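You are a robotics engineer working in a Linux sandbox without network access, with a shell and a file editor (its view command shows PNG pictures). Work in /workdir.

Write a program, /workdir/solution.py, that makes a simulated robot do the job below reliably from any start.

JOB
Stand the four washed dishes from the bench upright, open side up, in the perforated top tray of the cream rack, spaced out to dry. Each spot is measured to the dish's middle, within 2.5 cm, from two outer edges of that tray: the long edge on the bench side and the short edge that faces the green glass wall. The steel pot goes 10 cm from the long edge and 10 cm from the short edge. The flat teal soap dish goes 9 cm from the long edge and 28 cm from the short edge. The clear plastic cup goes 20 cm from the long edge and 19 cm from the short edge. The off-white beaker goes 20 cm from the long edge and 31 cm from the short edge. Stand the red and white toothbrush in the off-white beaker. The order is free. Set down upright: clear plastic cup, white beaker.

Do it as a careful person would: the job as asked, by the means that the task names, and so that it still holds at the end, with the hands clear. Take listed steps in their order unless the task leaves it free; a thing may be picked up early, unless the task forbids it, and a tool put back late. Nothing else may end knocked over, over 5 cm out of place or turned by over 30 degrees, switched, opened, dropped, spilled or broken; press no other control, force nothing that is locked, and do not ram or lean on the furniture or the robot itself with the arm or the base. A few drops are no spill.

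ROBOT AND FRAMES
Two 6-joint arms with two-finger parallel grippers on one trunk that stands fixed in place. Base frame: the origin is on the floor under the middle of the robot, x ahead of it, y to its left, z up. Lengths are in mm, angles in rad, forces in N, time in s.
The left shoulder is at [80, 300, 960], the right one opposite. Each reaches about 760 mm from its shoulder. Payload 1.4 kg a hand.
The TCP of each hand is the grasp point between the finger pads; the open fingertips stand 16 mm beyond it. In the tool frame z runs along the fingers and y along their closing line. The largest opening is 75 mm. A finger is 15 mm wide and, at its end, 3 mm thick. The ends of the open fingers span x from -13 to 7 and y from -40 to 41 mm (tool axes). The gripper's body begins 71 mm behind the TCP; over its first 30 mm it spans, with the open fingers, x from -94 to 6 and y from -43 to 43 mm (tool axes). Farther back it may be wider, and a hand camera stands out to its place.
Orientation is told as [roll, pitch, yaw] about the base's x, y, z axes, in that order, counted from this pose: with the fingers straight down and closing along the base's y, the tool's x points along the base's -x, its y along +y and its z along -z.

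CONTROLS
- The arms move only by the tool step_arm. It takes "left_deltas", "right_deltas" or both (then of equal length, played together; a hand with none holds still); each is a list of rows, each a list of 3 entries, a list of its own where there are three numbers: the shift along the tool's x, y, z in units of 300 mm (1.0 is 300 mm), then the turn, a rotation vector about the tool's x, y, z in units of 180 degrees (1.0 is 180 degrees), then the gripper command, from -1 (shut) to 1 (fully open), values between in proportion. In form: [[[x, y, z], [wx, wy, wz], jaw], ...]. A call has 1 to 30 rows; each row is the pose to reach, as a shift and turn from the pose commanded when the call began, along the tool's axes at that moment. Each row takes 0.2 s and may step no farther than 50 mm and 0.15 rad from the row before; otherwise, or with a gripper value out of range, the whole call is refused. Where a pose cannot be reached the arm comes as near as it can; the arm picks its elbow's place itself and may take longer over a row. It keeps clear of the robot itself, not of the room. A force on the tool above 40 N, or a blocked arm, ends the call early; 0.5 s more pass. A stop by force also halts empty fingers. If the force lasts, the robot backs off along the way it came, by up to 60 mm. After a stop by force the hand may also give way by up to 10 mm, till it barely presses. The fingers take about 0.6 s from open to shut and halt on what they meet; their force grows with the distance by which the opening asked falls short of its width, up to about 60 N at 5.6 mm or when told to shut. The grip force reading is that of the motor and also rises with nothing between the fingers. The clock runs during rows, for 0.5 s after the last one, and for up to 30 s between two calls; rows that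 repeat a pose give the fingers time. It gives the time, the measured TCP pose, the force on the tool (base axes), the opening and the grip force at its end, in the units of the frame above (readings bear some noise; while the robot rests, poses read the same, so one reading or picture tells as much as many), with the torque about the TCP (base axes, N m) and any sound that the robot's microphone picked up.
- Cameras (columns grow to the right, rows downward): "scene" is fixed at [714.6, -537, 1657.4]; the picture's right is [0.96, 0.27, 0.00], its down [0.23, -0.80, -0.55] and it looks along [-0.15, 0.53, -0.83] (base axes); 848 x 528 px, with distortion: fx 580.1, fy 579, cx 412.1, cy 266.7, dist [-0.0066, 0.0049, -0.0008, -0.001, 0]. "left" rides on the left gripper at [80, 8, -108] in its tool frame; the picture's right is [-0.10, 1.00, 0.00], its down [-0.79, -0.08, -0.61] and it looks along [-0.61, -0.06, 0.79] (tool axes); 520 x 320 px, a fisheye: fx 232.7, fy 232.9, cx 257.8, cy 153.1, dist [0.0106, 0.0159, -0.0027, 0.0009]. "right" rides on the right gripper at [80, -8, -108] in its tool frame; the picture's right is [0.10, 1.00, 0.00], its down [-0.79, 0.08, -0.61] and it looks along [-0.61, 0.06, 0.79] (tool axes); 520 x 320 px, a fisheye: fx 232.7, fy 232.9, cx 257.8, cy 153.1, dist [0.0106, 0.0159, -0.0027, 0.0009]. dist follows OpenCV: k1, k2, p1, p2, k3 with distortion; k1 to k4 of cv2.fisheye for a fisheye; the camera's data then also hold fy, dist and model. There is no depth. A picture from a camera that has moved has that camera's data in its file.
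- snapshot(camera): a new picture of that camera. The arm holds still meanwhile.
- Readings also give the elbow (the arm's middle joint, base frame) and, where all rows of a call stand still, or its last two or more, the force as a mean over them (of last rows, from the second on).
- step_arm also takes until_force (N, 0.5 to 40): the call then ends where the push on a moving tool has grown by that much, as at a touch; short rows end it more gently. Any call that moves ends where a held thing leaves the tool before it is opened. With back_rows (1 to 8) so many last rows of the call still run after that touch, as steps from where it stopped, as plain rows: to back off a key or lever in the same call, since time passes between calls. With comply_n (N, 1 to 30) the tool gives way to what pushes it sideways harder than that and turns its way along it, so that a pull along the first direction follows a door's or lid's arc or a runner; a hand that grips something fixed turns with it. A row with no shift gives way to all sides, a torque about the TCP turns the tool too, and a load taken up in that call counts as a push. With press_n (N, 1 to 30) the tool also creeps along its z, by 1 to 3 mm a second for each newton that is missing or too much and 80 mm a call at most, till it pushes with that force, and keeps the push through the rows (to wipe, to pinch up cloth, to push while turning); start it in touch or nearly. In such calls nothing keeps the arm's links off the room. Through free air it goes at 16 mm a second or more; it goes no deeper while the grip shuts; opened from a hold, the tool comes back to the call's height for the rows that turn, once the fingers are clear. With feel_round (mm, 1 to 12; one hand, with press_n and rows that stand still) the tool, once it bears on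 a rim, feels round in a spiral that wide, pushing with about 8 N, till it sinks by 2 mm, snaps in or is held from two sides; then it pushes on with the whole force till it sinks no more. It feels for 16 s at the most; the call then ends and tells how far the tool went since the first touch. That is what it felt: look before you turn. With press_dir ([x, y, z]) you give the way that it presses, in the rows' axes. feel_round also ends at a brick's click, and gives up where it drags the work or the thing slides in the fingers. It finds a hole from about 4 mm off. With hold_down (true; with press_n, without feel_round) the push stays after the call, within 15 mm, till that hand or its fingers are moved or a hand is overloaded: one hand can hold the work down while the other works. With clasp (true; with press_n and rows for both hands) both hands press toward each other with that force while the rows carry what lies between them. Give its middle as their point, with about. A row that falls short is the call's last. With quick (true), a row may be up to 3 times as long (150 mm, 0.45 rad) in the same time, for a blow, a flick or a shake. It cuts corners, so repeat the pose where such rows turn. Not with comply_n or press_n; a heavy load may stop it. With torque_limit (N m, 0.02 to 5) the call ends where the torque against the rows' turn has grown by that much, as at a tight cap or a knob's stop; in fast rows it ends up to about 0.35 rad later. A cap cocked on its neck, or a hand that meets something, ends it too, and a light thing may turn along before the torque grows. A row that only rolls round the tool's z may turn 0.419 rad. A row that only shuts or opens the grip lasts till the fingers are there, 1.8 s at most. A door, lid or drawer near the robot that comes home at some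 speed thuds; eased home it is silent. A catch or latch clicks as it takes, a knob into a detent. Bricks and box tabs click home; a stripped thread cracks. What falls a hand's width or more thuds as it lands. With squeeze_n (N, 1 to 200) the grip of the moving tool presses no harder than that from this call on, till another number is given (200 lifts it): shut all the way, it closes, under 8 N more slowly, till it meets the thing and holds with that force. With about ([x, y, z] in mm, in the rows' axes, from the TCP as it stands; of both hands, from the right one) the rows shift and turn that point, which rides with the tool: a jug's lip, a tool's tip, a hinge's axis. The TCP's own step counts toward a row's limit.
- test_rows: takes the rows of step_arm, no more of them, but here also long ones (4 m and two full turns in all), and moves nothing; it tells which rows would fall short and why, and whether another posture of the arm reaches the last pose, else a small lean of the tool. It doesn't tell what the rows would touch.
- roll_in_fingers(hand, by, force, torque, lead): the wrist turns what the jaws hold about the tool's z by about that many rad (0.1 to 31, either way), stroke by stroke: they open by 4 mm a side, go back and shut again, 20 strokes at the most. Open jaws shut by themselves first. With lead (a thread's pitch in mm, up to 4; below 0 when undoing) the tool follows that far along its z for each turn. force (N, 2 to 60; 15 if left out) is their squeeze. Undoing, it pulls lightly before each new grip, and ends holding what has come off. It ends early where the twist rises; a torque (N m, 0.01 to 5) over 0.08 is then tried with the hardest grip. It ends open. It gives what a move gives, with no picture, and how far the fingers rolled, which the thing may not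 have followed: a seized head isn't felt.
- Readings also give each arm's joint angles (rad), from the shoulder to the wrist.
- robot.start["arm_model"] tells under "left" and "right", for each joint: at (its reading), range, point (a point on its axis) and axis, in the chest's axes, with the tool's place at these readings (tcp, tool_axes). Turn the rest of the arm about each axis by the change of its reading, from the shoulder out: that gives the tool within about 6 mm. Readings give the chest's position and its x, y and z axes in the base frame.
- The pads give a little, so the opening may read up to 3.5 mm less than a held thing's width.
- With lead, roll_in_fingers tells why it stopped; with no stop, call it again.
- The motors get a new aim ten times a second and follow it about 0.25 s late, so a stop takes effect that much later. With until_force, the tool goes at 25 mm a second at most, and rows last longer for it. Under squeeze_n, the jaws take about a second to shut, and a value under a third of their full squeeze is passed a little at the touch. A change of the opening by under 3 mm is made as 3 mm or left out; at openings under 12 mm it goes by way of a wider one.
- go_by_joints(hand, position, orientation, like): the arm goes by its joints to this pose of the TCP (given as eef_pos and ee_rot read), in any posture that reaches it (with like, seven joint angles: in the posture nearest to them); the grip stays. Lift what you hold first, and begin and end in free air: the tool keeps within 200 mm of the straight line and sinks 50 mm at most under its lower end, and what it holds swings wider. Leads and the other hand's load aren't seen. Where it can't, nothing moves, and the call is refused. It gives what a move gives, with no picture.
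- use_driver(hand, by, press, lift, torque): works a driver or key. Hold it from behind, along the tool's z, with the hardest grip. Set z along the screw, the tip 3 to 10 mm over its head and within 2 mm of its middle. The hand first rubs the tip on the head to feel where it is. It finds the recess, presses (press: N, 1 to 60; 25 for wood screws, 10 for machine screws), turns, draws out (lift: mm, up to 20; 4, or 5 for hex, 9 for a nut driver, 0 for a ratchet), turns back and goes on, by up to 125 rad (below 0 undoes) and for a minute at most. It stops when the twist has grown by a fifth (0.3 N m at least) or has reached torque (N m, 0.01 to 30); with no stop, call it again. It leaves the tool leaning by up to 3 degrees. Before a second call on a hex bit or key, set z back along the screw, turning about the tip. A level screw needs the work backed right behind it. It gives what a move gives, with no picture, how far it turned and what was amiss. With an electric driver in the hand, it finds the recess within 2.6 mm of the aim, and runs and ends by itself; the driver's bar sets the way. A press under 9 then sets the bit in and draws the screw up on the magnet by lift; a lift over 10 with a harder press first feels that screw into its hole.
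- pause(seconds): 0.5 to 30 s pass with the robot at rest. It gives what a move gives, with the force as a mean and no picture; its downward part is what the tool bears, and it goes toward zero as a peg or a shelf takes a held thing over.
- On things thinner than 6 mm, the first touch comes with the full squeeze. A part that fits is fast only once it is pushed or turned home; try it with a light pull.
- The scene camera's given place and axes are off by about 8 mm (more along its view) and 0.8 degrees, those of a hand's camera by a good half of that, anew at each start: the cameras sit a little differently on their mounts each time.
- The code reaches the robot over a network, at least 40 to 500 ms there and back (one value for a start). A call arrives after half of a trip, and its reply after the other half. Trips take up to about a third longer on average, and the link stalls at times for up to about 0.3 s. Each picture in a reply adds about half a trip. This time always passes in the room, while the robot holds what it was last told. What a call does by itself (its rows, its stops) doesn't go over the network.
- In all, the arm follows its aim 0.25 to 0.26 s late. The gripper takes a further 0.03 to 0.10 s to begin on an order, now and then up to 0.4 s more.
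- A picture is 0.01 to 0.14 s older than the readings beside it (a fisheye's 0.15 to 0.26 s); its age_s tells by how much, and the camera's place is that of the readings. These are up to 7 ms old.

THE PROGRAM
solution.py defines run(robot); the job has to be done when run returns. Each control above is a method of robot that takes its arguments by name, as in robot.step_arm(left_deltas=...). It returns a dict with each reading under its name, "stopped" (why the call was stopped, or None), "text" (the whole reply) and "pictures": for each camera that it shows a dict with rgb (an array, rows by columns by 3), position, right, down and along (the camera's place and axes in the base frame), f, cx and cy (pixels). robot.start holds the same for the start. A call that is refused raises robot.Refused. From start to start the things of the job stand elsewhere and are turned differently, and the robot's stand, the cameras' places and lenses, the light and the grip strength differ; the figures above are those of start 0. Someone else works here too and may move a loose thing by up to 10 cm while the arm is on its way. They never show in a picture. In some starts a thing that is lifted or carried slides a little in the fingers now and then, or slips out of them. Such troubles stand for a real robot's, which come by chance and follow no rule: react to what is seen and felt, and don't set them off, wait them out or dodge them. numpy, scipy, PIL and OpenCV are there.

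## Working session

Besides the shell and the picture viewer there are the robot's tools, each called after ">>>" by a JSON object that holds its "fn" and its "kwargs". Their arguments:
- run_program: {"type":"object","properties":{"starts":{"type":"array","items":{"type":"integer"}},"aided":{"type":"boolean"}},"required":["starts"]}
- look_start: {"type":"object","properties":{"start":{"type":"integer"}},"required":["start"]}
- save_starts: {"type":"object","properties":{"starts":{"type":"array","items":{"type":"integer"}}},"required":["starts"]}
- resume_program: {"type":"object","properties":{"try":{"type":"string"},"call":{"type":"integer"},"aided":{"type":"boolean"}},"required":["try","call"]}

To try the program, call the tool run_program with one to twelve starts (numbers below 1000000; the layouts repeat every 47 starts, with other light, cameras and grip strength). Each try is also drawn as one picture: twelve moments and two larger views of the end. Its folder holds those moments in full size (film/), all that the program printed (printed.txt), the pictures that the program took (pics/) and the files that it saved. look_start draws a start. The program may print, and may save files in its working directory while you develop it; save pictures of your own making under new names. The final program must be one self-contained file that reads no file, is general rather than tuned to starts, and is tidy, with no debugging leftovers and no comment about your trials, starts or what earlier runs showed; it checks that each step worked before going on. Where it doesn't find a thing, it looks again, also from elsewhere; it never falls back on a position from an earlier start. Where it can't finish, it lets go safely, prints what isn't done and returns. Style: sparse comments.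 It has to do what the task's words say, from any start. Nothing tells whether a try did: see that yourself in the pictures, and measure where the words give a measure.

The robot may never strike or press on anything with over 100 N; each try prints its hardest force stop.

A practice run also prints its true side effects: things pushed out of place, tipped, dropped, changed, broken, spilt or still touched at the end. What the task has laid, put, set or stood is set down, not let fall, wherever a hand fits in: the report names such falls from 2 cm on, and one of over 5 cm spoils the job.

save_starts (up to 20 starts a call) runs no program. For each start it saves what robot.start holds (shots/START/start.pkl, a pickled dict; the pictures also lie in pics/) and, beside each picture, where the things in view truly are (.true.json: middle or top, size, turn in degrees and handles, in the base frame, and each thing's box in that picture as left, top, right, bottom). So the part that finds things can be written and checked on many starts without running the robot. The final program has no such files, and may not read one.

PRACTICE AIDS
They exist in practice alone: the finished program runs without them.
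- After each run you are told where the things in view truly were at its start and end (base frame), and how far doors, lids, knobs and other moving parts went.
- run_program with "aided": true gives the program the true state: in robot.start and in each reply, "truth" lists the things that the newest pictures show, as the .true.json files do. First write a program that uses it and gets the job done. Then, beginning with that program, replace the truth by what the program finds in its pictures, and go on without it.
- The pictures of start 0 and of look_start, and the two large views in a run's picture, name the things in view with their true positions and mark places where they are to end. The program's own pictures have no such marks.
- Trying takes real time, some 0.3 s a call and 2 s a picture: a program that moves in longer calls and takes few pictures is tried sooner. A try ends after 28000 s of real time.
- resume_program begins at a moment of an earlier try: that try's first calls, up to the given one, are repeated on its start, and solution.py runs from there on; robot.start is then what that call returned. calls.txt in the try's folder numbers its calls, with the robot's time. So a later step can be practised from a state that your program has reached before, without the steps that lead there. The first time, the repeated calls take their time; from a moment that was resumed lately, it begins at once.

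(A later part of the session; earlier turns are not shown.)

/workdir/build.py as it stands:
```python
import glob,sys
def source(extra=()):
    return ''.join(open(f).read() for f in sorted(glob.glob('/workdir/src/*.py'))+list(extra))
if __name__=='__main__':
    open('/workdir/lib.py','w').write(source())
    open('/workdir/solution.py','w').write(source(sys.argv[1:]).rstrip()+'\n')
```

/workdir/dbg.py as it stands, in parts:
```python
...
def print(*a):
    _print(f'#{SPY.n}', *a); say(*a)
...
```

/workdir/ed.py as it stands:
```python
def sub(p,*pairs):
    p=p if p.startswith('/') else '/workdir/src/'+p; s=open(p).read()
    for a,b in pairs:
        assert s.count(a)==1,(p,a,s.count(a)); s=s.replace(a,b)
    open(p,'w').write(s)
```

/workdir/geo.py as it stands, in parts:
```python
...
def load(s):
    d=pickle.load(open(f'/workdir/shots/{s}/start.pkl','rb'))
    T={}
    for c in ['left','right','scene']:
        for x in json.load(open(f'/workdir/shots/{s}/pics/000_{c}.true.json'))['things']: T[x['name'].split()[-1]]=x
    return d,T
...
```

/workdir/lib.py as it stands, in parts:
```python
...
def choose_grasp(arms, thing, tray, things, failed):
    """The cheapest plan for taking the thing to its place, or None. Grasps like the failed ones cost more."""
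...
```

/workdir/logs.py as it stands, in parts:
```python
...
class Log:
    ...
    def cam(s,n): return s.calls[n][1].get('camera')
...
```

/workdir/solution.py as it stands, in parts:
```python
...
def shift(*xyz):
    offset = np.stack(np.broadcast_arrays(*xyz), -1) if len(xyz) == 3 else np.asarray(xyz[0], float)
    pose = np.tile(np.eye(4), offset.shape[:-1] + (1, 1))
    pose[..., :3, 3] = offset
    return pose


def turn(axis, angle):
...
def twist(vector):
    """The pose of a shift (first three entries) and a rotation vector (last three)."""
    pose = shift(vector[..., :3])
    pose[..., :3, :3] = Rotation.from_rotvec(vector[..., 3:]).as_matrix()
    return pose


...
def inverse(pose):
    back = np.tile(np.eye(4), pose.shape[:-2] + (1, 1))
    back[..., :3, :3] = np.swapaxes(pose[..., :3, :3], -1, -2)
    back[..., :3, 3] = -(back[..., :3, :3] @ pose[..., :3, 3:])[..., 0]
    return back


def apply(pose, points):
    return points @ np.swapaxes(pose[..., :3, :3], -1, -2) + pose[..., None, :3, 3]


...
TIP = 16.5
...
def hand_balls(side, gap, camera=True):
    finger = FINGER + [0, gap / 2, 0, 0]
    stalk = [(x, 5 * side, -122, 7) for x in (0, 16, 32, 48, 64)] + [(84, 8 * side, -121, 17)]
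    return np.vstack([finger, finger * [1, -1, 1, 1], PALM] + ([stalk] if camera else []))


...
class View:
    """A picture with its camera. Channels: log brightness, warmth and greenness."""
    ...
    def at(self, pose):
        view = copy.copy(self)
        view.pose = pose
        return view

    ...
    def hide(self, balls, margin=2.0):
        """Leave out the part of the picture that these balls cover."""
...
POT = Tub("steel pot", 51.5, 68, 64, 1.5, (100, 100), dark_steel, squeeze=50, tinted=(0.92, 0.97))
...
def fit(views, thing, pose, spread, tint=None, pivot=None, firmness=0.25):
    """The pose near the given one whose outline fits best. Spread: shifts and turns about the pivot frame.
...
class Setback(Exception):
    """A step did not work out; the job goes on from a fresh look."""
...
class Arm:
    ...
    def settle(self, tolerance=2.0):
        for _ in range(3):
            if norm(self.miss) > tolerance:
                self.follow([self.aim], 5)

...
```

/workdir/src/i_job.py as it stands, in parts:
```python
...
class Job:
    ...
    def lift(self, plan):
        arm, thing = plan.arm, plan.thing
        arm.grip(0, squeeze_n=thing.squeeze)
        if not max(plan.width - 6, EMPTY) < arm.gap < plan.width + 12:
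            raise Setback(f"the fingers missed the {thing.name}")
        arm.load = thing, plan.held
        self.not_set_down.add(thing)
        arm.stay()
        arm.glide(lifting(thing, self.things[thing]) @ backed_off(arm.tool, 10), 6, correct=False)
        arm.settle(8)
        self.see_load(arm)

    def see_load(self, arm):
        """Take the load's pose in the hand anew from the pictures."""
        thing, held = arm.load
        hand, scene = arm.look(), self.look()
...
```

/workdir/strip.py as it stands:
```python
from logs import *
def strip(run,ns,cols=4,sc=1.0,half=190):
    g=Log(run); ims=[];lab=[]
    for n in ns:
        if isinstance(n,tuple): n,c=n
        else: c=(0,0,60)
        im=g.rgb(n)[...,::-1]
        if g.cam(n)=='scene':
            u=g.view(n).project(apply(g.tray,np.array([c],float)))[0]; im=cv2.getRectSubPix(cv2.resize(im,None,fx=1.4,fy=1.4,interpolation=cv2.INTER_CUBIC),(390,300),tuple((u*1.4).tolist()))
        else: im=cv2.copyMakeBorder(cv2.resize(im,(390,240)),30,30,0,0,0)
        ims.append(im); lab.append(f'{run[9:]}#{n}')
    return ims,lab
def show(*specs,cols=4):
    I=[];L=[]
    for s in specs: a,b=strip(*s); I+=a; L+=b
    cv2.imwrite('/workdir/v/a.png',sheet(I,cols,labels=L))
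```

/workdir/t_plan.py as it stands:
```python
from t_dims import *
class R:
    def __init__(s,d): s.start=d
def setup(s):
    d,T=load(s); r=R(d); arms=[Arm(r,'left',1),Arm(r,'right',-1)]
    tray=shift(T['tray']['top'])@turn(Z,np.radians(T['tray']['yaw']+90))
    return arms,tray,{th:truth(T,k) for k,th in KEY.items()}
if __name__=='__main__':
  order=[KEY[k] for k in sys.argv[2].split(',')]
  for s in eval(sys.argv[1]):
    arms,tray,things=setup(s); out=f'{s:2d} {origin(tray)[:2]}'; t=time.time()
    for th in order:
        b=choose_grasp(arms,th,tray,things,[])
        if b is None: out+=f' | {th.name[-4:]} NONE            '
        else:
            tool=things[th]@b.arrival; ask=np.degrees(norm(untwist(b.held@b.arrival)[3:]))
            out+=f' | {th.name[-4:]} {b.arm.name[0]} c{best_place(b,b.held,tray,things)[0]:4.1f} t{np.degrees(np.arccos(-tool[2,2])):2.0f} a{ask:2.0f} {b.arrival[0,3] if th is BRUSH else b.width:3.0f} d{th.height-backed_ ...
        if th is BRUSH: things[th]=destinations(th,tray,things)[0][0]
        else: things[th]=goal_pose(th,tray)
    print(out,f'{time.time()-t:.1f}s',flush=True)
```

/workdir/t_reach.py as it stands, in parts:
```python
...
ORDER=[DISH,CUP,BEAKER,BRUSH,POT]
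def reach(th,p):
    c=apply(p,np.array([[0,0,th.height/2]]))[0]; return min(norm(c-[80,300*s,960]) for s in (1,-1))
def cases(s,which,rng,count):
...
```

```bash
cd /workdir && python3 - <<'E'
import json,pickle,cv2,numpy as np
from solution import *
L=pickle.load(open('runs/058_start10154/log.pkl','rb')); mount=L['mounts'][1]@twist(L['errors'][1][9:15])
f0=[f for f in L['fits'] if f[1]=='pot' and len(f[2])==2][0]; held=inverse(f0[5])@f0[4][0]
for n in (195,199):
    j=json.load(open(f'runs/057_start10154/pics/{n}_right.json')); j['rgb']=cv2.imread(f'runs/057_start10154/pics/{n}_right.png')[...,::-1]
    v=View(j).at(mount).hide(hand_balls(-1,3,camera=False),.5); best=None
    for a in (-.4,0,.4):
      for dz in (0,15):
        r=fit([v],POT,shift(0,0,dz)@turn(X,a)@held,np.array([4,1.5,4,.06,.08,.06])*2.5,pivot=np.eye(4))
        if best is None or r.evidence>best.evidence: best=r
    print(n,round(best.quality,2),'tip below rim',POT.height-apply(inverse(best.pose),np.array([[0,0,TIP]]))[0,Z])
d=[]
import glob
for f in sorted(glob.glob('runs/0*/log.pkl')):
    if f[5:8]<'046': continue
    for n,k,views,pose,r,tool in pickle.load(open(f,'rb'))['fits']:
        if k=='pot' and len(views)==2: d.append((round(float(POT.height-apply(inverse(r[0])@tool,np.array([[0,0,TIP]]))[0,Z]),1),f[5:-8],n))
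print(len(d),sorted(d)[:12])
E
```

```text
195 0.32 tip below rim 10.94615680069225
199 0.33 tip below rim 10.411092916947823
94 [(9.0, '055_start5741', 301), (9.6, '055_start5741', 271), (10.6, '055_start5741', 271), (11.5, '055_start5741', 305), (11.7, '055_start5741', 305), (13.0, '055_start5741', 267), (20.3, '055_start5741', 301), (20.6, '058_start10154', 198), (22.1, '055_start5300', 295), (22.3, '047_start5349', 175), (22.3, '047_start5349', 179), (22.6, '047_start5349', 175)]
```

```bash
cd /workdir && python3 - <<'E'
from ed import sub
sub('i_job.py',
("""        arm.settle(8)
        self.see_load(arm)
""","""        arm.settle(8)
        self.see_load(arm)
        fingertips = inverse(arm.load[1]) @ shift(0, 0, TIP)
        if self.strict and thing is POT and fingertips[Z, 3] > POT.height - 13:
            raise Setback(f"the {thing.name} has slid down to the fingertips")
"""))
E
python3 build.py; awk 'length>120{print FILENAME": "FNR": "length}' solution.py; python3 build.py verb.py dbg.py
```

```text
(no output)
```

>>> {"fn": "run_program", "kwargs": {"starts": [10092,10154,10222,175,222,48,28,7189,5741,10300], "aided": true}}

```text
start 10092: the program ran to its end; ended at 357 s after 230 calls; force stops 0; side effects: none; picture: runs/060_start10092/film.png
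truly, at the start (base frame, mm): steel pot middle [507.0, -521.0, 826.0], turned -135.0 degrees; top rack tray top [453.0, -170.0, 820.0], turned -135.0 degrees; soap dish middle [815.0, -177.0, 808.0], turned -135.0 degrees; clear dosing cup middle [592.0, -394.0, 835.0], turned -135.0 degrees; white beaker middle [769.0, -365.0, 843.0], turned -46.0 degrees; old toothbrush middle [649.0, -362.0, 805.0], turned -135.0 degrees; yellow bench drawer middle [500.0, -637.0, 669.0], slid to 0.0 (shut 0.0, open 330.0)
truly, at the end (base frame, mm): steel pot middle [414.0, -257.0, 846.0], turned -45.0 degrees; top rack tray top [453.0, -170.0, 820.0], turned -135.0 degrees; soap dish middle [551.0, -136.0, 828.0], turned -136.0 degrees; clear dosing cup middle [406.0, -123.0, 855.0], turned -137.0 degrees; white beaker middle [498.0, -40.0, 863.0], turned -87.0 degrees; old toothbrush middle [482.0, -28.0, 905.0], turned -146.0 degrees; yellow bench drawer middle [500.0, -637.0, 669.0], slid to 0.0 (shut 0.0, open 330.0)
truly, parts that move: yellow bench drawer slides from 0 (shut) to 330 (open) mm: 0 at the start, 0 to 0 on the way, 0 at the end; green bench drawer slides from 0 (shut) to 330 (open) mm: 0 at the start, 0 to 0 on the way, 0 at the end
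#195 STOPPED stopped in row 4 (right hand): the held thing left the tool; the commanded pose is now the measured one
#195 the steel pot has slipped out of the fingers
#230 Everything is in place.
#230 time 484 cpu 70

start 10154: the program ran to its end; ended at 361 s after 183 calls; force stops 0; side effects: none; picture: runs/060_start10154/film.png
truly, at the start (base frame, mm): steel pot middle [678.0, -160.0, 826.0], turned -90.0 degrees; top rack tray top [390.0, 50.0, 820.0], turned -90.0 degrees; soap dish middle [632.0, 163.0, 808.0], turned -90.0 degrees; clear dosing cup middle [647.0, -10.0, 835.0], turned -90.0 degrees; white beaker middle [747.0, 166.0, 843.0], turned 177.0 degrees; old toothbrush middle [665.0, 53.0, 805.0], turned -90.0 degrees; green bench drawer middle [754.0, 300.0, 669.0], slid to 0.0 (shut 0.0, open 330.0); yellow bench drawer middle [754.0, -247.0, 669.0], slid to 0.0 (shut 0.0, open 330.0)
truly, at the end (base frame, mm): steel pot middle [427.0, -41.0, 846.0], turned -62.0 degrees; top rack tray top [390.0, 50.0, 820.0], turned -90.0 degrees; soap dish middle [434.0, 139.0, 828.0], turned -93.0 degrees; clear dosing cup middle [327.0, 49.0, 855.0], turned -128.0 degrees; white beaker middle [333.0, 163.0, 863.0], turned 117.0 degrees; old toothbrush middle [322.0, 142.0, 903.0], turned 7.0 degrees
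truly, parts that move: green bench drawer slides from 0 (shut) to 330 (open) mm: 0 at the start, 0 to 0 on the way, 0 at the end; yellow bench drawer slides from 0 (shut) to 330 (open) mm: 0 at the start, 0 to 0 on the way, 0 at the end; frosted sliding door slides from 0 (shut) to 650 (open) mm: 650 at the start, 650 to 650 on the way, 650 at the end
#183 Everything is in place.
#183 time 463 cpu 55

start 10222: the program ran to its end; ended at 380 s after 223 calls; force stops 0; side effects: none; picture: runs/060_start10222/film.png
truly, at the start (base frame, mm): steel pot middle [678.0, -310.0, 826.0], turned -90.0 degrees; top rack tray top [390.0, -100.0, 820.0], turned -90.0 degrees; soap dish middle [642.0, 242.0, 808.0], turned -90.0 degrees; clear dosing cup middle [647.0, -160.0, 835.0], turned -90.0 degrees; white beaker middle [595.0, 66.0, 843.0], turned 180.0 degrees; old toothbrush middle [665.0, -97.0, 805.0], turned -90.0 degrees; yellow bench drawer middle [754.0, -397.0, 669.0], slid to 0.0 (shut 0.0, open 330.0); green bench drawer middle [754.0, 150.0, 669.0], slid to 0.0 (shut 0.0, open 330.0)
truly, at the end (base frame, mm): steel pot middle [574.0, -166.0, 852.0], turned -48.0 degrees; top rack tray top [390.0, -100.0, 820.0], turned -90.0 degrees; soap dish middle [436.0, -12.0, 828.0], turned -89.0 degrees; clear dosing cup middle [324.0, -99.0, 855.0], turned -83.0 degrees; white beaker middle [327.0, 20.0, 863.0], turned 179.0 degrees; old toothbrush middle [330.0, -2.0, 903.0], turned 28.0 degrees
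truly, parts that move: yellow bench drawer slides from 0 (shut) to 330 (open) mm: 0 at the start, 0 to 0 on the way, 0 at the end; green bench drawer slides from 0 (shut) to 330 (open) mm: 0 at the start, 0 to 0 on the way, 0 at the end
#143 STOPPED stopped in row 11 (right hand): the held thing left the tool; the commanded pose is now the measured one
#143 the toothbrush has slipped out of the fingers
#203 STOPPED stopped in row 12 (right hand): the held thing left the tool; the commanded pose is now the measured one
#203 the steel pot has slipped out of the fingers
#223 Not done: steel pot
#223 time 491 cpu 66

start 175: the program ran to its end; ended at 264 s after 158 calls; force stops 0; side effects: none; picture: runs/060_start175/film.png
truly, at the start (base frame, mm): steel pot middle [507.0, -521.0, 826.0], turned -135.0 degrees; top rack tray top [453.0, -170.0, 820.0], turned -135.0 degrees; soap dish middle [815.0, -177.0, 808.0], turned -135.0 degrees; clear dosing cup middle [592.0, -394.0, 835.0], turned -135.0 degrees; white beaker middle [769.0, -365.0, 843.0], turned -46.0 degrees; old toothbrush middle [649.0, -362.0, 805.0], turned -135.0 degrees; yellow bench drawer middle [500.0, -637.0, 669.0], slid to 0.0 (shut 0.0, open 330.0)
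truly, at the end (base frame, mm): steel pot middle [415.0, -256.0, 846.0], turned -67.0 degrees; top rack tray top [453.0, -170.0, 820.0], turned -135.0 degrees; soap dish middle [550.0, -136.0, 828.0], turned -133.0 degrees; clear dosing cup middle [405.0, -122.0, 855.0], turned -134.0 degrees; white beaker middle [849.0, -407.0, 843.0], turned -46.0 degrees; old toothbrush middle [649.0, -362.0, 805.0], turned -135.0 degrees; yellow bench drawer middle [500.0, -637.0, 669.0], slid to 0.0 (shut 0.0, open 330.0)
truly, parts that move: yellow bench drawer slides from 0 (shut) to 330 (open) mm: 0 at the start, 0 to 0 on the way, 0 at the end; green bench drawer slides from 0 (shut) to 330 (open) mm: 0 at the start, 0 to 0 on the way, 0 at the end
#120 the beaker has been moved
#158 Not done: beaker, toothbrush
#158 time 377 cpu 60

start 222: the program ran to its end; ended at 344 s after 225 calls; force stops 0; side effects: none; picture: runs/060_start222/film.png
truly, at the start (base frame, mm): steel pot middle [507.0, -521.0, 826.0], turned -135.0 degrees; top rack tray top [453.0, -170.0, 820.0], turned -135.0 degrees; soap dish middle [815.0, -177.0, 808.0], turned -135.0 degrees; clear dosing cup middle [592.0, -394.0, 835.0], turned -135.0 degrees; white beaker middle [769.0, -365.0, 843.0], turned -46.0 degrees; old toothbrush middle [649.0, -362.0, 805.0], turned -135.0 degrees; yellow bench drawer middle [500.0, -637.0, 669.0], slid to 0.0 (shut 0.0, open 330.0)
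truly, at the end (base frame, mm): steel pot middle [414.0, -256.0, 846.0], turned -27.0 degrees; top rack tray top [453.0, -170.0, 820.0], turned -135.0 degrees; soap dish middle [550.0, -136.0, 828.0], turned -134.0 degrees; clear dosing cup middle [406.0, -123.0, 855.0], turned -135.0 degrees; white beaker middle [498.0, -38.0, 863.0], turned 26.0 degrees; old toothbrush middle [488.0, -20.0, 904.0], turned -160.0 degrees; yellow bench drawer middle [500.0, -637.0, 669.0], slid to 0.0 (shut 0.0, open 330.0)
truly, parts that move: yellow bench drawer slides from 0 (shut) to 330 (open) mm: 0 at the start, 0 to 0 on the way, 0 at the end; green bench drawer slides from 0 (shut) to 330 (open) mm: 0 at the start, 0 to 0 on the way, 0 at the end
#189 STOPPED stopped in row 5 (right hand): the held thing left the tool; the commanded pose is now the measured one
#189 the steel pot has slipped out of the fingers
#225 Everything is in place.
#225 time 464 cpu 64

start 48: the program ran to its end; ended at 326 s after 215 calls; force stops 0; side effects: none; picture: runs/060_start48/film.png
truly, at the start (base frame, mm): steel pot middle [678.0, -160.0, 826.0], turned -90.0 degrees; top rack tray top [390.0, 50.0, 820.0], turned -90.0 degrees; soap dish middle [788.0, 324.0, 808.0], turned -90.0 degrees; clear dosing cup middle [647.0, -10.0, 835.0], turned -90.0 degrees; white beaker middle [631.0, 159.0, 843.0], turned -79.0 degrees; old toothbrush middle [665.0, 53.0, 805.0], turned -90.0 degrees; green bench drawer middle [754.0, 300.0, 669.0], slid to 0.0 (shut 0.0, open 330.0); yellow bench drawer middle [754.0, -247.0, 669.0], slid to 0.0 (shut 0.0, open 330.0)
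truly, at the end (base frame, mm): steel pot middle [426.0, -40.0, 846.0], turned -49.0 degrees; top rack tray top [390.0, 50.0, 820.0], turned -90.0 degrees; soap dish middle [436.0, 137.0, 828.0], turned -90.0 degrees; clear dosing cup middle [327.0, 50.0, 855.0], turned -119.0 degrees; white beaker middle [333.0, 164.0, 863.0], turned -79.0 degrees; old toothbrush middle [319.0, 145.0, 903.0], turned 7.0 degrees
truly, parts that move: green bench drawer slides from 0 (shut) to 330 (open) mm: 0 at the start, 0 to 0 on the way, 0 at the end; yellow bench drawer slides from 0 (shut) to 330 (open) mm: 0 at the start, 0 to 0 on the way, 0 at the end; frosted sliding door slides from 0 (shut) to 650 (open) mm: 650 at the start, 650 to 650 on the way, 650 at the end
#215 Everything is in place.
#215 time 441 cpu 60

start 28: the program ran to its end; ended at 351 s after 188 calls; force stops 0; side effects: none; picture: runs/060_start28/film.png
truly, at the start (base frame, mm): steel pot middle [678.0, -160.0, 826.0], turned -90.0 degrees; top rack tray top [390.0, 50.0, 820.0], turned -90.0 degrees; soap dish middle [758.0, 364.0, 808.0], turned -90.0 degrees; clear dosing cup middle [647.0, -10.0, 835.0], turned -90.0 degrees; white beaker middle [775.0, 179.0, 843.0], turned -32.0 degrees; old toothbrush middle [665.0, 53.0, 805.0], turned -90.0 degrees; green bench drawer middle [754.0, 300.0, 669.0], slid to 0.0 (shut 0.0, open 330.0); yellow bench drawer middle [754.0, -247.0, 669.0], slid to 0.0 (shut 0.0, open 330.0)
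truly, at the end (base frame, mm): steel pot middle [426.0, -39.0, 846.0], turned -53.0 degrees; top rack tray top [390.0, 50.0, 820.0], turned -90.0 degrees; soap dish middle [434.0, 134.0, 828.0], turned -90.0 degrees; clear dosing cup middle [324.0, 47.0, 855.0], turned -119.0 degrees; white beaker middle [331.0, 161.0, 863.0], turned -103.0 degrees; old toothbrush middle [322.0, 140.0, 902.0], turned 16.0 degrees
truly, parts that move: green bench drawer slides from 0 (shut) to 330 (open) mm: 0 at the start, 0 to 0 on the way, 0 at the end; yellow bench drawer slides from 0 (shut) to 330 (open) mm: 0 at the start, 0 to 0 on the way, 0 at the end; frosted sliding door slides from 0 (shut) to 650 (open) mm: 650 at the start, 650 to 650 on the way, 650 at the end
#188 Everything is in place.
#188 time 459 cpu 55

start 7189: the program ran to its end; ended at 364 s after 216 calls; force stops 0; side effects: none; picture: runs/060_start7189/film.png
truly, at the start (base frame, mm): steel pot middle [804.0, 154.0, 826.0], turned -45.0 degrees; top rack tray top [453.0, 99.0, 820.0], turned -45.0 degrees; soap dish middle [567.0, 563.0, 808.0], turned -45.0 degrees; clear dosing cup middle [677.0, 239.0, 835.0], turned -45.0 degrees; white beaker middle [600.0, 406.0, 843.0], turned 19.0 degrees; old toothbrush middle [645.0, 296.0, 805.0], turned -45.0 degrees; green bench drawer middle [533.0, 533.0, 669.0], slid to 0.0 (shut 0.0, open 330.0)
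truly, at the end (base frame, mm): steel pot middle [538.0, 55.0, 846.0], turned -76.0 degrees; top rack tray top [453.0, 99.0, 820.0], turned -45.0 degrees; soap dish middle [422.0, 190.0, 828.0], turned -45.0 degrees; clear dosing cup middle [405.0, 50.0, 855.0], turned -26.0 degrees; white beaker middle [325.0, 135.0, 863.0], turned 19.0 degrees; old toothbrush middle [341.0, 149.0, 904.0], turned 122.0 degrees; green bench drawer middle [533.0, 533.0, 669.0], slid to 0.0 (shut 0.0, open 330.0)
truly, parts that move: green bench drawer slides from 0 (shut) to 330 (open) mm: 0 at the start, 0 to 0 on the way, 0 at the end; yellow bench drawer slides from 0 (shut) to 330 (open) mm: 0 at the start, 0 to 0 on the way, 0 at the end
#40 the soap dish has been moved
#216 Everything is in place.
#216 time 489 cpu 62

start 5741: the program ran to its end; ended at 372 s after 246 calls; force stops 0; side effects: none; picture: runs/060_start5741/film.png
truly, at the start (base frame, mm): steel pot middle [678.0, -260.0, 826.0], turned -90.0 degrees; top rack tray top [390.0, -50.0, 820.0], turned -90.0 degrees; soap dish middle [708.0, 211.0, 808.0], turned -90.0 degrees; clear dosing cup middle [647.0, -110.0, 835.0], turned -90.0 degrees; white beaker middle [703.0, 34.0, 843.0], turned 105.0 degrees; old toothbrush middle [665.0, -47.0, 805.0], turned -90.0 degrees; yellow bench drawer middle [754.0, -347.0, 669.0], slid to 0.0 (shut 0.0, open 330.0); green bench drawer middle [754.0, 200.0, 669.0], slid to 0.0 (shut 0.0, open 330.0)
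truly, at the end (base frame, mm): steel pot middle [425.0, -139.0, 846.0], turned -49.0 degrees; top rack tray top [390.0, -50.0, 820.0], turned -90.0 degrees; soap dish middle [434.0, 36.0, 828.0], turned -90.0 degrees; clear dosing cup middle [326.0, -51.0, 855.0], turned -89.0 degrees; white beaker middle [326.0, 70.0, 863.0], turned 57.0 degrees; old toothbrush middle [327.0, 49.0, 905.0], turned -159.0 degrees; frosted sliding door middle [61.0, -777.0, 1021.0], slid to 650.0 (shut 0.0, open 650.0)
truly, parts that move: yellow bench drawer slides from 0 (shut) to 330 (open) mm: 0 at the start, 0 to 0 on the way, 0 at the end; green bench drawer slides from 0 (shut) to 330 (open) mm: 0 at the start, 0 to 0 on the way, 0 at the end; frosted sliding door slides from 0 (shut) to 650 (open) mm: 650 at the start, 650 to 650 on the way, 650 at the end
#50 STOPPED stopped in row 5 (left hand): the held thing left the tool; the commanded pose is now the measured one
#50 the soap dish has slipped out of the fingers
#70 STOPPED stopped in row 10 (left hand): the held thing left the tool; the commanded pose is now the measured one
#70 the left arm was stopped: stopped in row 10 (left hand): the held thing left the tool; the commanded pose is now the measured one
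#71 STOPPED stopped in row 1 (left hand): the held thing left the tool; the commanded pose is now the measured one
#246 Everything is in place.
#246 time 488 cpu 66

start 10300: the program ran to its end; ended at 481 s after 268 calls; force stops 0; side effects: none; picture: runs/060_start10300/film.png
truly, at the start (base frame, mm): steel pot middle [678.0, -260.0, 826.0], turned -90.0 degrees; top rack tray top [390.0, -50.0, 820.0], turned -90.0 degrees; soap dish middle [708.0, 211.0, 808.0], turned -90.0 degrees; clear dosing cup middle [647.0, -110.0, 835.0], turned -90.0 degrees; white beaker middle [703.0, 34.0, 843.0], turned 105.0 degrees; old toothbrush middle [665.0, -47.0, 805.0], turned -90.0 degrees; yellow bench drawer middle [754.0, -347.0, 669.0], slid to 0.0 (shut 0.0, open 330.0); green bench drawer middle [754.0, 200.0, 669.0], slid to 0.0 (shut 0.0, open 330.0)
truly, at the end (base frame, mm): steel pot middle [427.0, -140.0, 846.0], turned -50.0 degrees; top rack tray top [390.0, -50.0, 820.0], turned -90.0 degrees; soap dish middle [435.0, 36.0, 828.0], turned -90.0 degrees; clear dosing cup middle [326.0, -50.0, 855.0], turned -90.0 degrees; white beaker middle [332.0, 67.0, 863.0], turned 39.0 degrees; old toothbrush middle [310.0, 68.0, 904.0], turned 77.0 degrees
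truly, parts that move: yellow bench drawer slides from 0 (shut) to 330 (open) mm: 0 at the start, 0 to 0 on the way, 0 at the end; green bench drawer slides from 0 (shut) to 330 (open) mm: 0 at the start, 0 to 0 on the way, 0 at the end; frosted sliding door slides from 0 (shut) to 650 (open) mm: 650 at the start, 650 to 650 on the way, 650 at the end
#43 the soap dish has been moved
#152 STOPPED stopped in row 11 (right hand): the held thing left the tool; the commanded pose is now the measured one
#152 the toothbrush has slipped out of the fingers
#211 the steel pot has slid down to the fingertips
#268 Everything is in place.
#268 time 609 cpu 75
```

```bash
cd /workdir; awk -F'[# ]' '$2>=198' runs/060_start10222/dbg.txt | grep -v " send" | cut -c1-200; awk -F'[# ]' '$2>=60 && $2<=80' runs/060_start5741/dbg.txt | cut -c1-200; python3 - <<'E'
from strip import *
g=Log('060_start10222'); ns=[n for n in g.calls if n>203 and g.calls[n][0]=='snapshot']; print([(n,g.cam(n)) for n in ns]); print(g.truths[ns[-1]]['pot'])
show(('060_start10222',[(n,(150,-60,20)) for n in ns[:8]]),cols=4)
E
```

```text
#198 grip 0 gap 7.1 F 46.1 miss [1.8 0.8 0.8]
#202 fit 2 steel pot q 0.39 seen 37 ev 9.5 moved [-11.5  -1.5  -7.3  -0.2   5.7  -1.1] err [-0.1 -4.5  2.3] tilt 3/5
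#202 fit 2 steel pot q 0.40 seen 35 ev 9.4 moved [-11.   -1.4  -6.7  -1.5   4.8  -6.2] err [-0.  -4.   2.9] tilt 3/5
#203 STOPPED stopped in row 12 (right hand): the held thing left the tool; the commanded pose is now the measured one
#203 TEXT ['stopped in row 12 (right hand): the held thing left the tool; the commanded pose is now the measured one']
#203 the steel pot has slipped out of the fingers
#204 grip 48.56 gap 49.0 F 0.1 miss [-0.1  0.1  0. ]
#208 locate steel pot  stayed 0.00 False
#210 locate steel pot hand stayed 0.00 False
#213 locate steel pot hand stayed 0.00 False
#216 locate steel pot hand stayed 0.00 False
#219 locate steel pot hand stayed 0.00 False
#222 locate steel pot hand stayed 0.02 False
#223 SURVEY [('dish', [46.0, 85.0, 0.0], 'err [-0.3 -3.   0.5] tilt 0/0'), ('beaker', [-62.0, 120.0, 0.0], 'err [ 0.5 -0.2 -0.8] tilt 0/0'), ('pot', [293.0, -214.0, -20.0], 'err [ 109.3 -147.7  -26.6]
#223 Not done: steel pot
#223 time 491 cpu 66
#60    send 2 miss [ 1.5 -1.1  3.5] F [-2.9, 1.6, 2.2] gap 31.0
#62 fit 1 soap dish q 0.65 seen 27 ev 14.5 moved [ 0.9  2.4 -1.1  0.   0.   0.1] err [-2.2  3.7  3.6] tilt 0/0
#63    send 2 miss [ 0.4  1.5 -2.3] F [-13.0, 3.4, 0.1] gap 31.0
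#64    send 1 miss [ 2.5  0.3 -0.4] F [-6.7, 2.0, -0.9] gap 31.0
#65    send 1 miss [ 1.1  0.3 -2.8] F [6.3, -1.5, 0.5] gap 31.0
#66    send 1 miss [-0.8 -0.5 -3.3] F [3.3, -1.9, -0.8] gap 31.0
#67    send 4 miss [-2.4  1.3 -2.6] F [-3.1, 1.1, 0.8] gap 31.0
#68    send 1 miss [ 1.   0.1 -1.3] F [-12.0, 3.6, -0.3] gap 31.0
#69    send 1 miss [ 2.7 -1.  -0.3] F [-3.3, 1.9, 0.1] gap 2.1
#69 grip 0 gap 2.1 F 23.9 miss [ 2.7 -1.  -0.3]
#70 STOPPED stopped in row 10 (left hand): the held thing left the tool; the commanded pose is now the measured one
#70 TEXT ['stopped in row 10 (left hand): the held thing left the tool; the commanded pose is now the measured one']
#70 the left arm was stopped: stopped in row 10 (left hand): the held thing left the tool; the commanded pose is now the measured one
#71 STOPPED stopped in row 1 (left hand): the held thing left the tool; the commanded pose is now the measured one
#71 TEXT ['stopped in row 1 (left hand): the held thing left the tool; the commanded pose is now the measured one']
#72    send 4 miss [ 1.1 -1.1  0.4] F [-2.6, 0.8, -1.3] gap 0.5
#74 fit 2 soap dish q 0.22 seen 50 ev 3.6 moved [ 2.8 21.5 -8.6  7.4  0.7  9.3] err [ 3.6 15.5 63.5] tilt 0/5
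#74 fit 2 soap dish q 0.41 seen 52 ev 13.9 moved [  6.9  18.1 -28.9   2.6   7.9   2. ] err [10.3 14.2 43.5] tilt 0/6
#75    send 5 miss [-0.6 -0.8 -2.1] F [7.9, -1.7, 1.1] gap 0.5
#76    send 2 miss [ 0.8 -0.3  0.3] F [-0.8, 0.9, 1.7] gap 0.5
#78 fit 2 soap dish q 0.42 seen 53 ev 15.0 moved [ 4.8  9.7 -6.4  1.5 -0.7  0.8] err [ 4.8  8.7 30.1] tilt 0/2
#78 fit 2 soap dish q 0.56 seen 51 ev 21.6 moved [ -4.4   4.  -31.1  -0.7   7.9   1. ] err [-0.9  1.1  5.3] tilt 0/8
#79    send 5 miss [-2.  -0.6 -4.3] F [1.9, -0.3, -0.8] gap 0.5
#80    send 5 miss [-0.1 -0.3  3.2] F [0.3, -0.2, 1.8] gap 0.5
[(208, 'scene'), (210, 'right'), (213, 'right'), (216, 'right'), (219, 'right'), (222, 'left')]
{'name': 'steel pot', 'centre': [574.0, -166.0, 852.0], 'size': [138.0, 135.0, 52.0], 'yaw': -48.0, 'tilt': 30, 'foot_top_z': [781.0, 923.0]}
```

View /workdir/v/a.png

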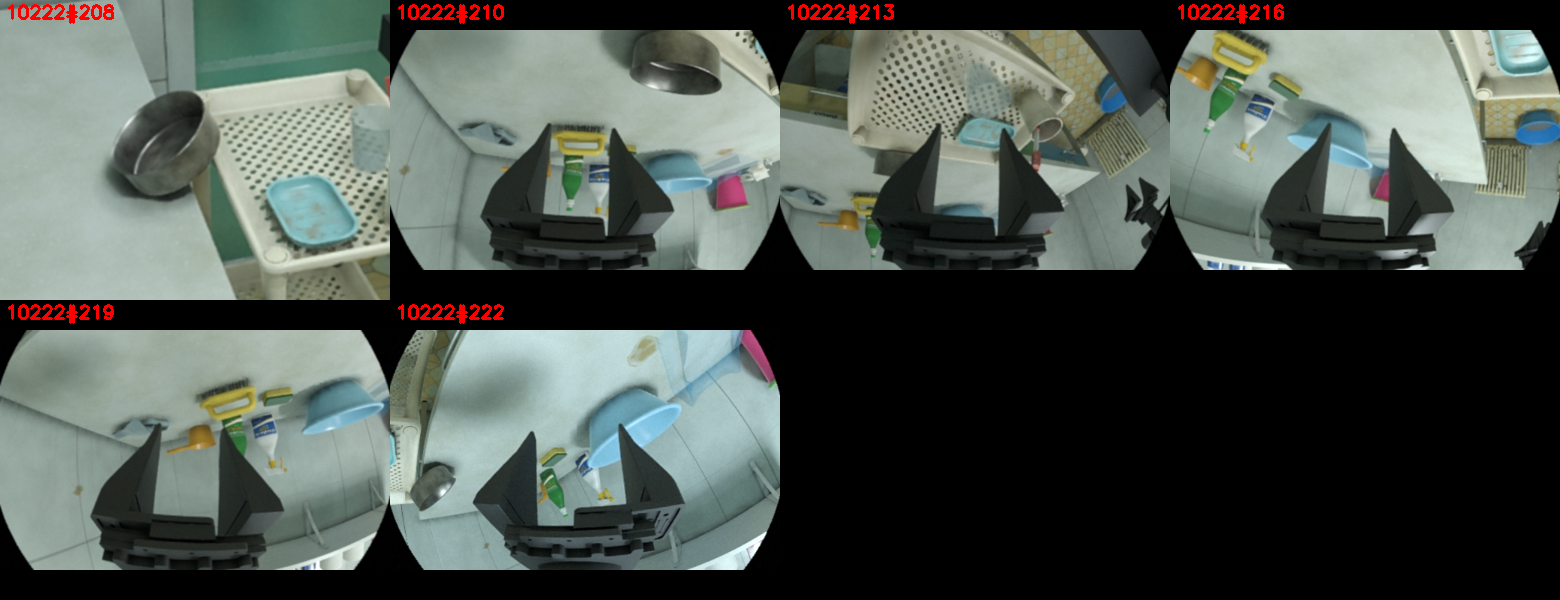

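```bash
cd /workdir && python3 build.py && cat > t_out.py <<'E'
from t_reach import *
import multiprocessing as mp
def one(s):
    R=[]
    for arms,tray,things,th,d,a in cases(s,ORDER,np.random.default_rng(s),8):
        r=reach(th,things[th]); b=choose_grasp(arms,th,tray,things,[]) if 715<r<830 else None
        R.append((th.name,round(r),'ok' if r<=715 or b else 'none',s,tray,{k.name:v for k,v in things.items()}))
    return R
if __name__=='__main__':
    with mp.Pool(2) as p: R=sum(p.map(one,range(47)),[])
    pickle.dump([r for r in R if r[2]=='none'],open('/tmp/none.pkl','wb'))
    for th in ORDER:
        v=[r for r in R if r[0]==th.name]; print(th.name,len(v),'none',sorted(r[1] for r in v if r[2]=='none'),'ok max',sorted(r[1] for r in v if r[2]=='ok')[-5:])
E
time python3 t_out.py
```

```text
soap dish 376 none [782, 783, 785, 785, 786, 789, 791, 797, 802, 806, 815, 818, 821, 824, 852] ok max [775, 776, 776, 778, 779]
clear cup 376 none [738, 746, 755] ok max [729, 732, 733, 734, 734]
beaker 376 none [760, 763, 766, 767, 767, 768, 768, 769, 771, 773, 780, 782, 785, 788, 789, 789, 793, 804, 809, 829] ok max [762, 763, 763, 764, 765]
toothbrush 376 none [] ok max [759, 768, 776, 777, 787]
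steel pot 376 none [798, 798, 801, 804, 808, 812, 814, 815, 816, 818, 819, 820, 829, 832, 839] ok max [786, 789, 790, 792, 801]
real	1m2.985s
user	1m54.324s
sys	0m8.626s
```

```bash
cd /workdir && ls && wc -l src/*
```

```text
V.pkl
__pycache__
an1.pkl
an1.py
an2.py
an3.py
an4.py
an5.py
brushviews.pkl
build.py
cal.pkl
cams.pkl
creep.py
dbg.py
dbg.txt
dishtest.py
droptest.py
ed.py
ends.py
far.pkl
geo.py
ik.py
judge.py
kin.py
lat.py
lib.py
lib_old.py
logs.py
newcal.pkl
pics
res_cfg.py
resume.py
runs
sheet.py
shots
sights.pkl
sol_048.py
sol_057.py
solution.py
src
src_023
src_024pre
src_033
src_045
src_047
src_048
src_057
start0
strip.py
t_24.py
t_b1.py
t_b2.py
t_b3.py
t_b4.py
t_b5.py
t_b6.py
t_brushviews.py
t_cal.py
t_cal2.py
t_corner.py
t_depth.py
t_dims.py
t_dims2.py
t_dish.py
t_dish2.py
t_dishplan.py
t_fake.py
t_far.py
t_find.py
t_fing.py
t_fing2.py
t_fr.py
t_fr2.py
t_g.py
t_grips.py
t_hook.py
t_ht.py
t_id.py
t_id2.py
t_lie.py
t_lie2.py
t_moved.py
t_moves.py
t_order.py
t_out.py
t_park.py
t_park2.py
t_plan.py
t_plan2.py
t_pot.py
t_pres.py
t_prop.py
t_reach.py
t_reach2.py
t_reach3.py
t_reach4.py
t_reg.py
t_rim.py
t_rim2.py
t_rim3.py
t_s.py
t_s10.py
t_s11.py
t_s12.py
t_s2.py
t_s3.py
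t_s4.py
t_s5.py
t_s6.py
t_s7.py
t_s8.py
t_s9.py
t_search.py
t_shallow.py
t_show.py
t_sights.py
t_slide.py
t_slip.py
t_surv.py
t_surv0.py
t_tip.py
t_tip2.py
t_track.py
t_tray.py
t_tray2.py
t_tray3.py
t_var.py
t_vp.py
t_wall.py
trace.py
v
verb.py
x_far.py
x_fric.py
  167 src/a_geometry.py
  219 src/b_camera.py
  159 src/c_things.py
  227 src/d_finding.py
  198 src/e_arm.py
   68 src/f_room.py
  221 src/g_grasps.py
   48 src/h_calibration.py
  374 src/i_job.py
 1681 total
```

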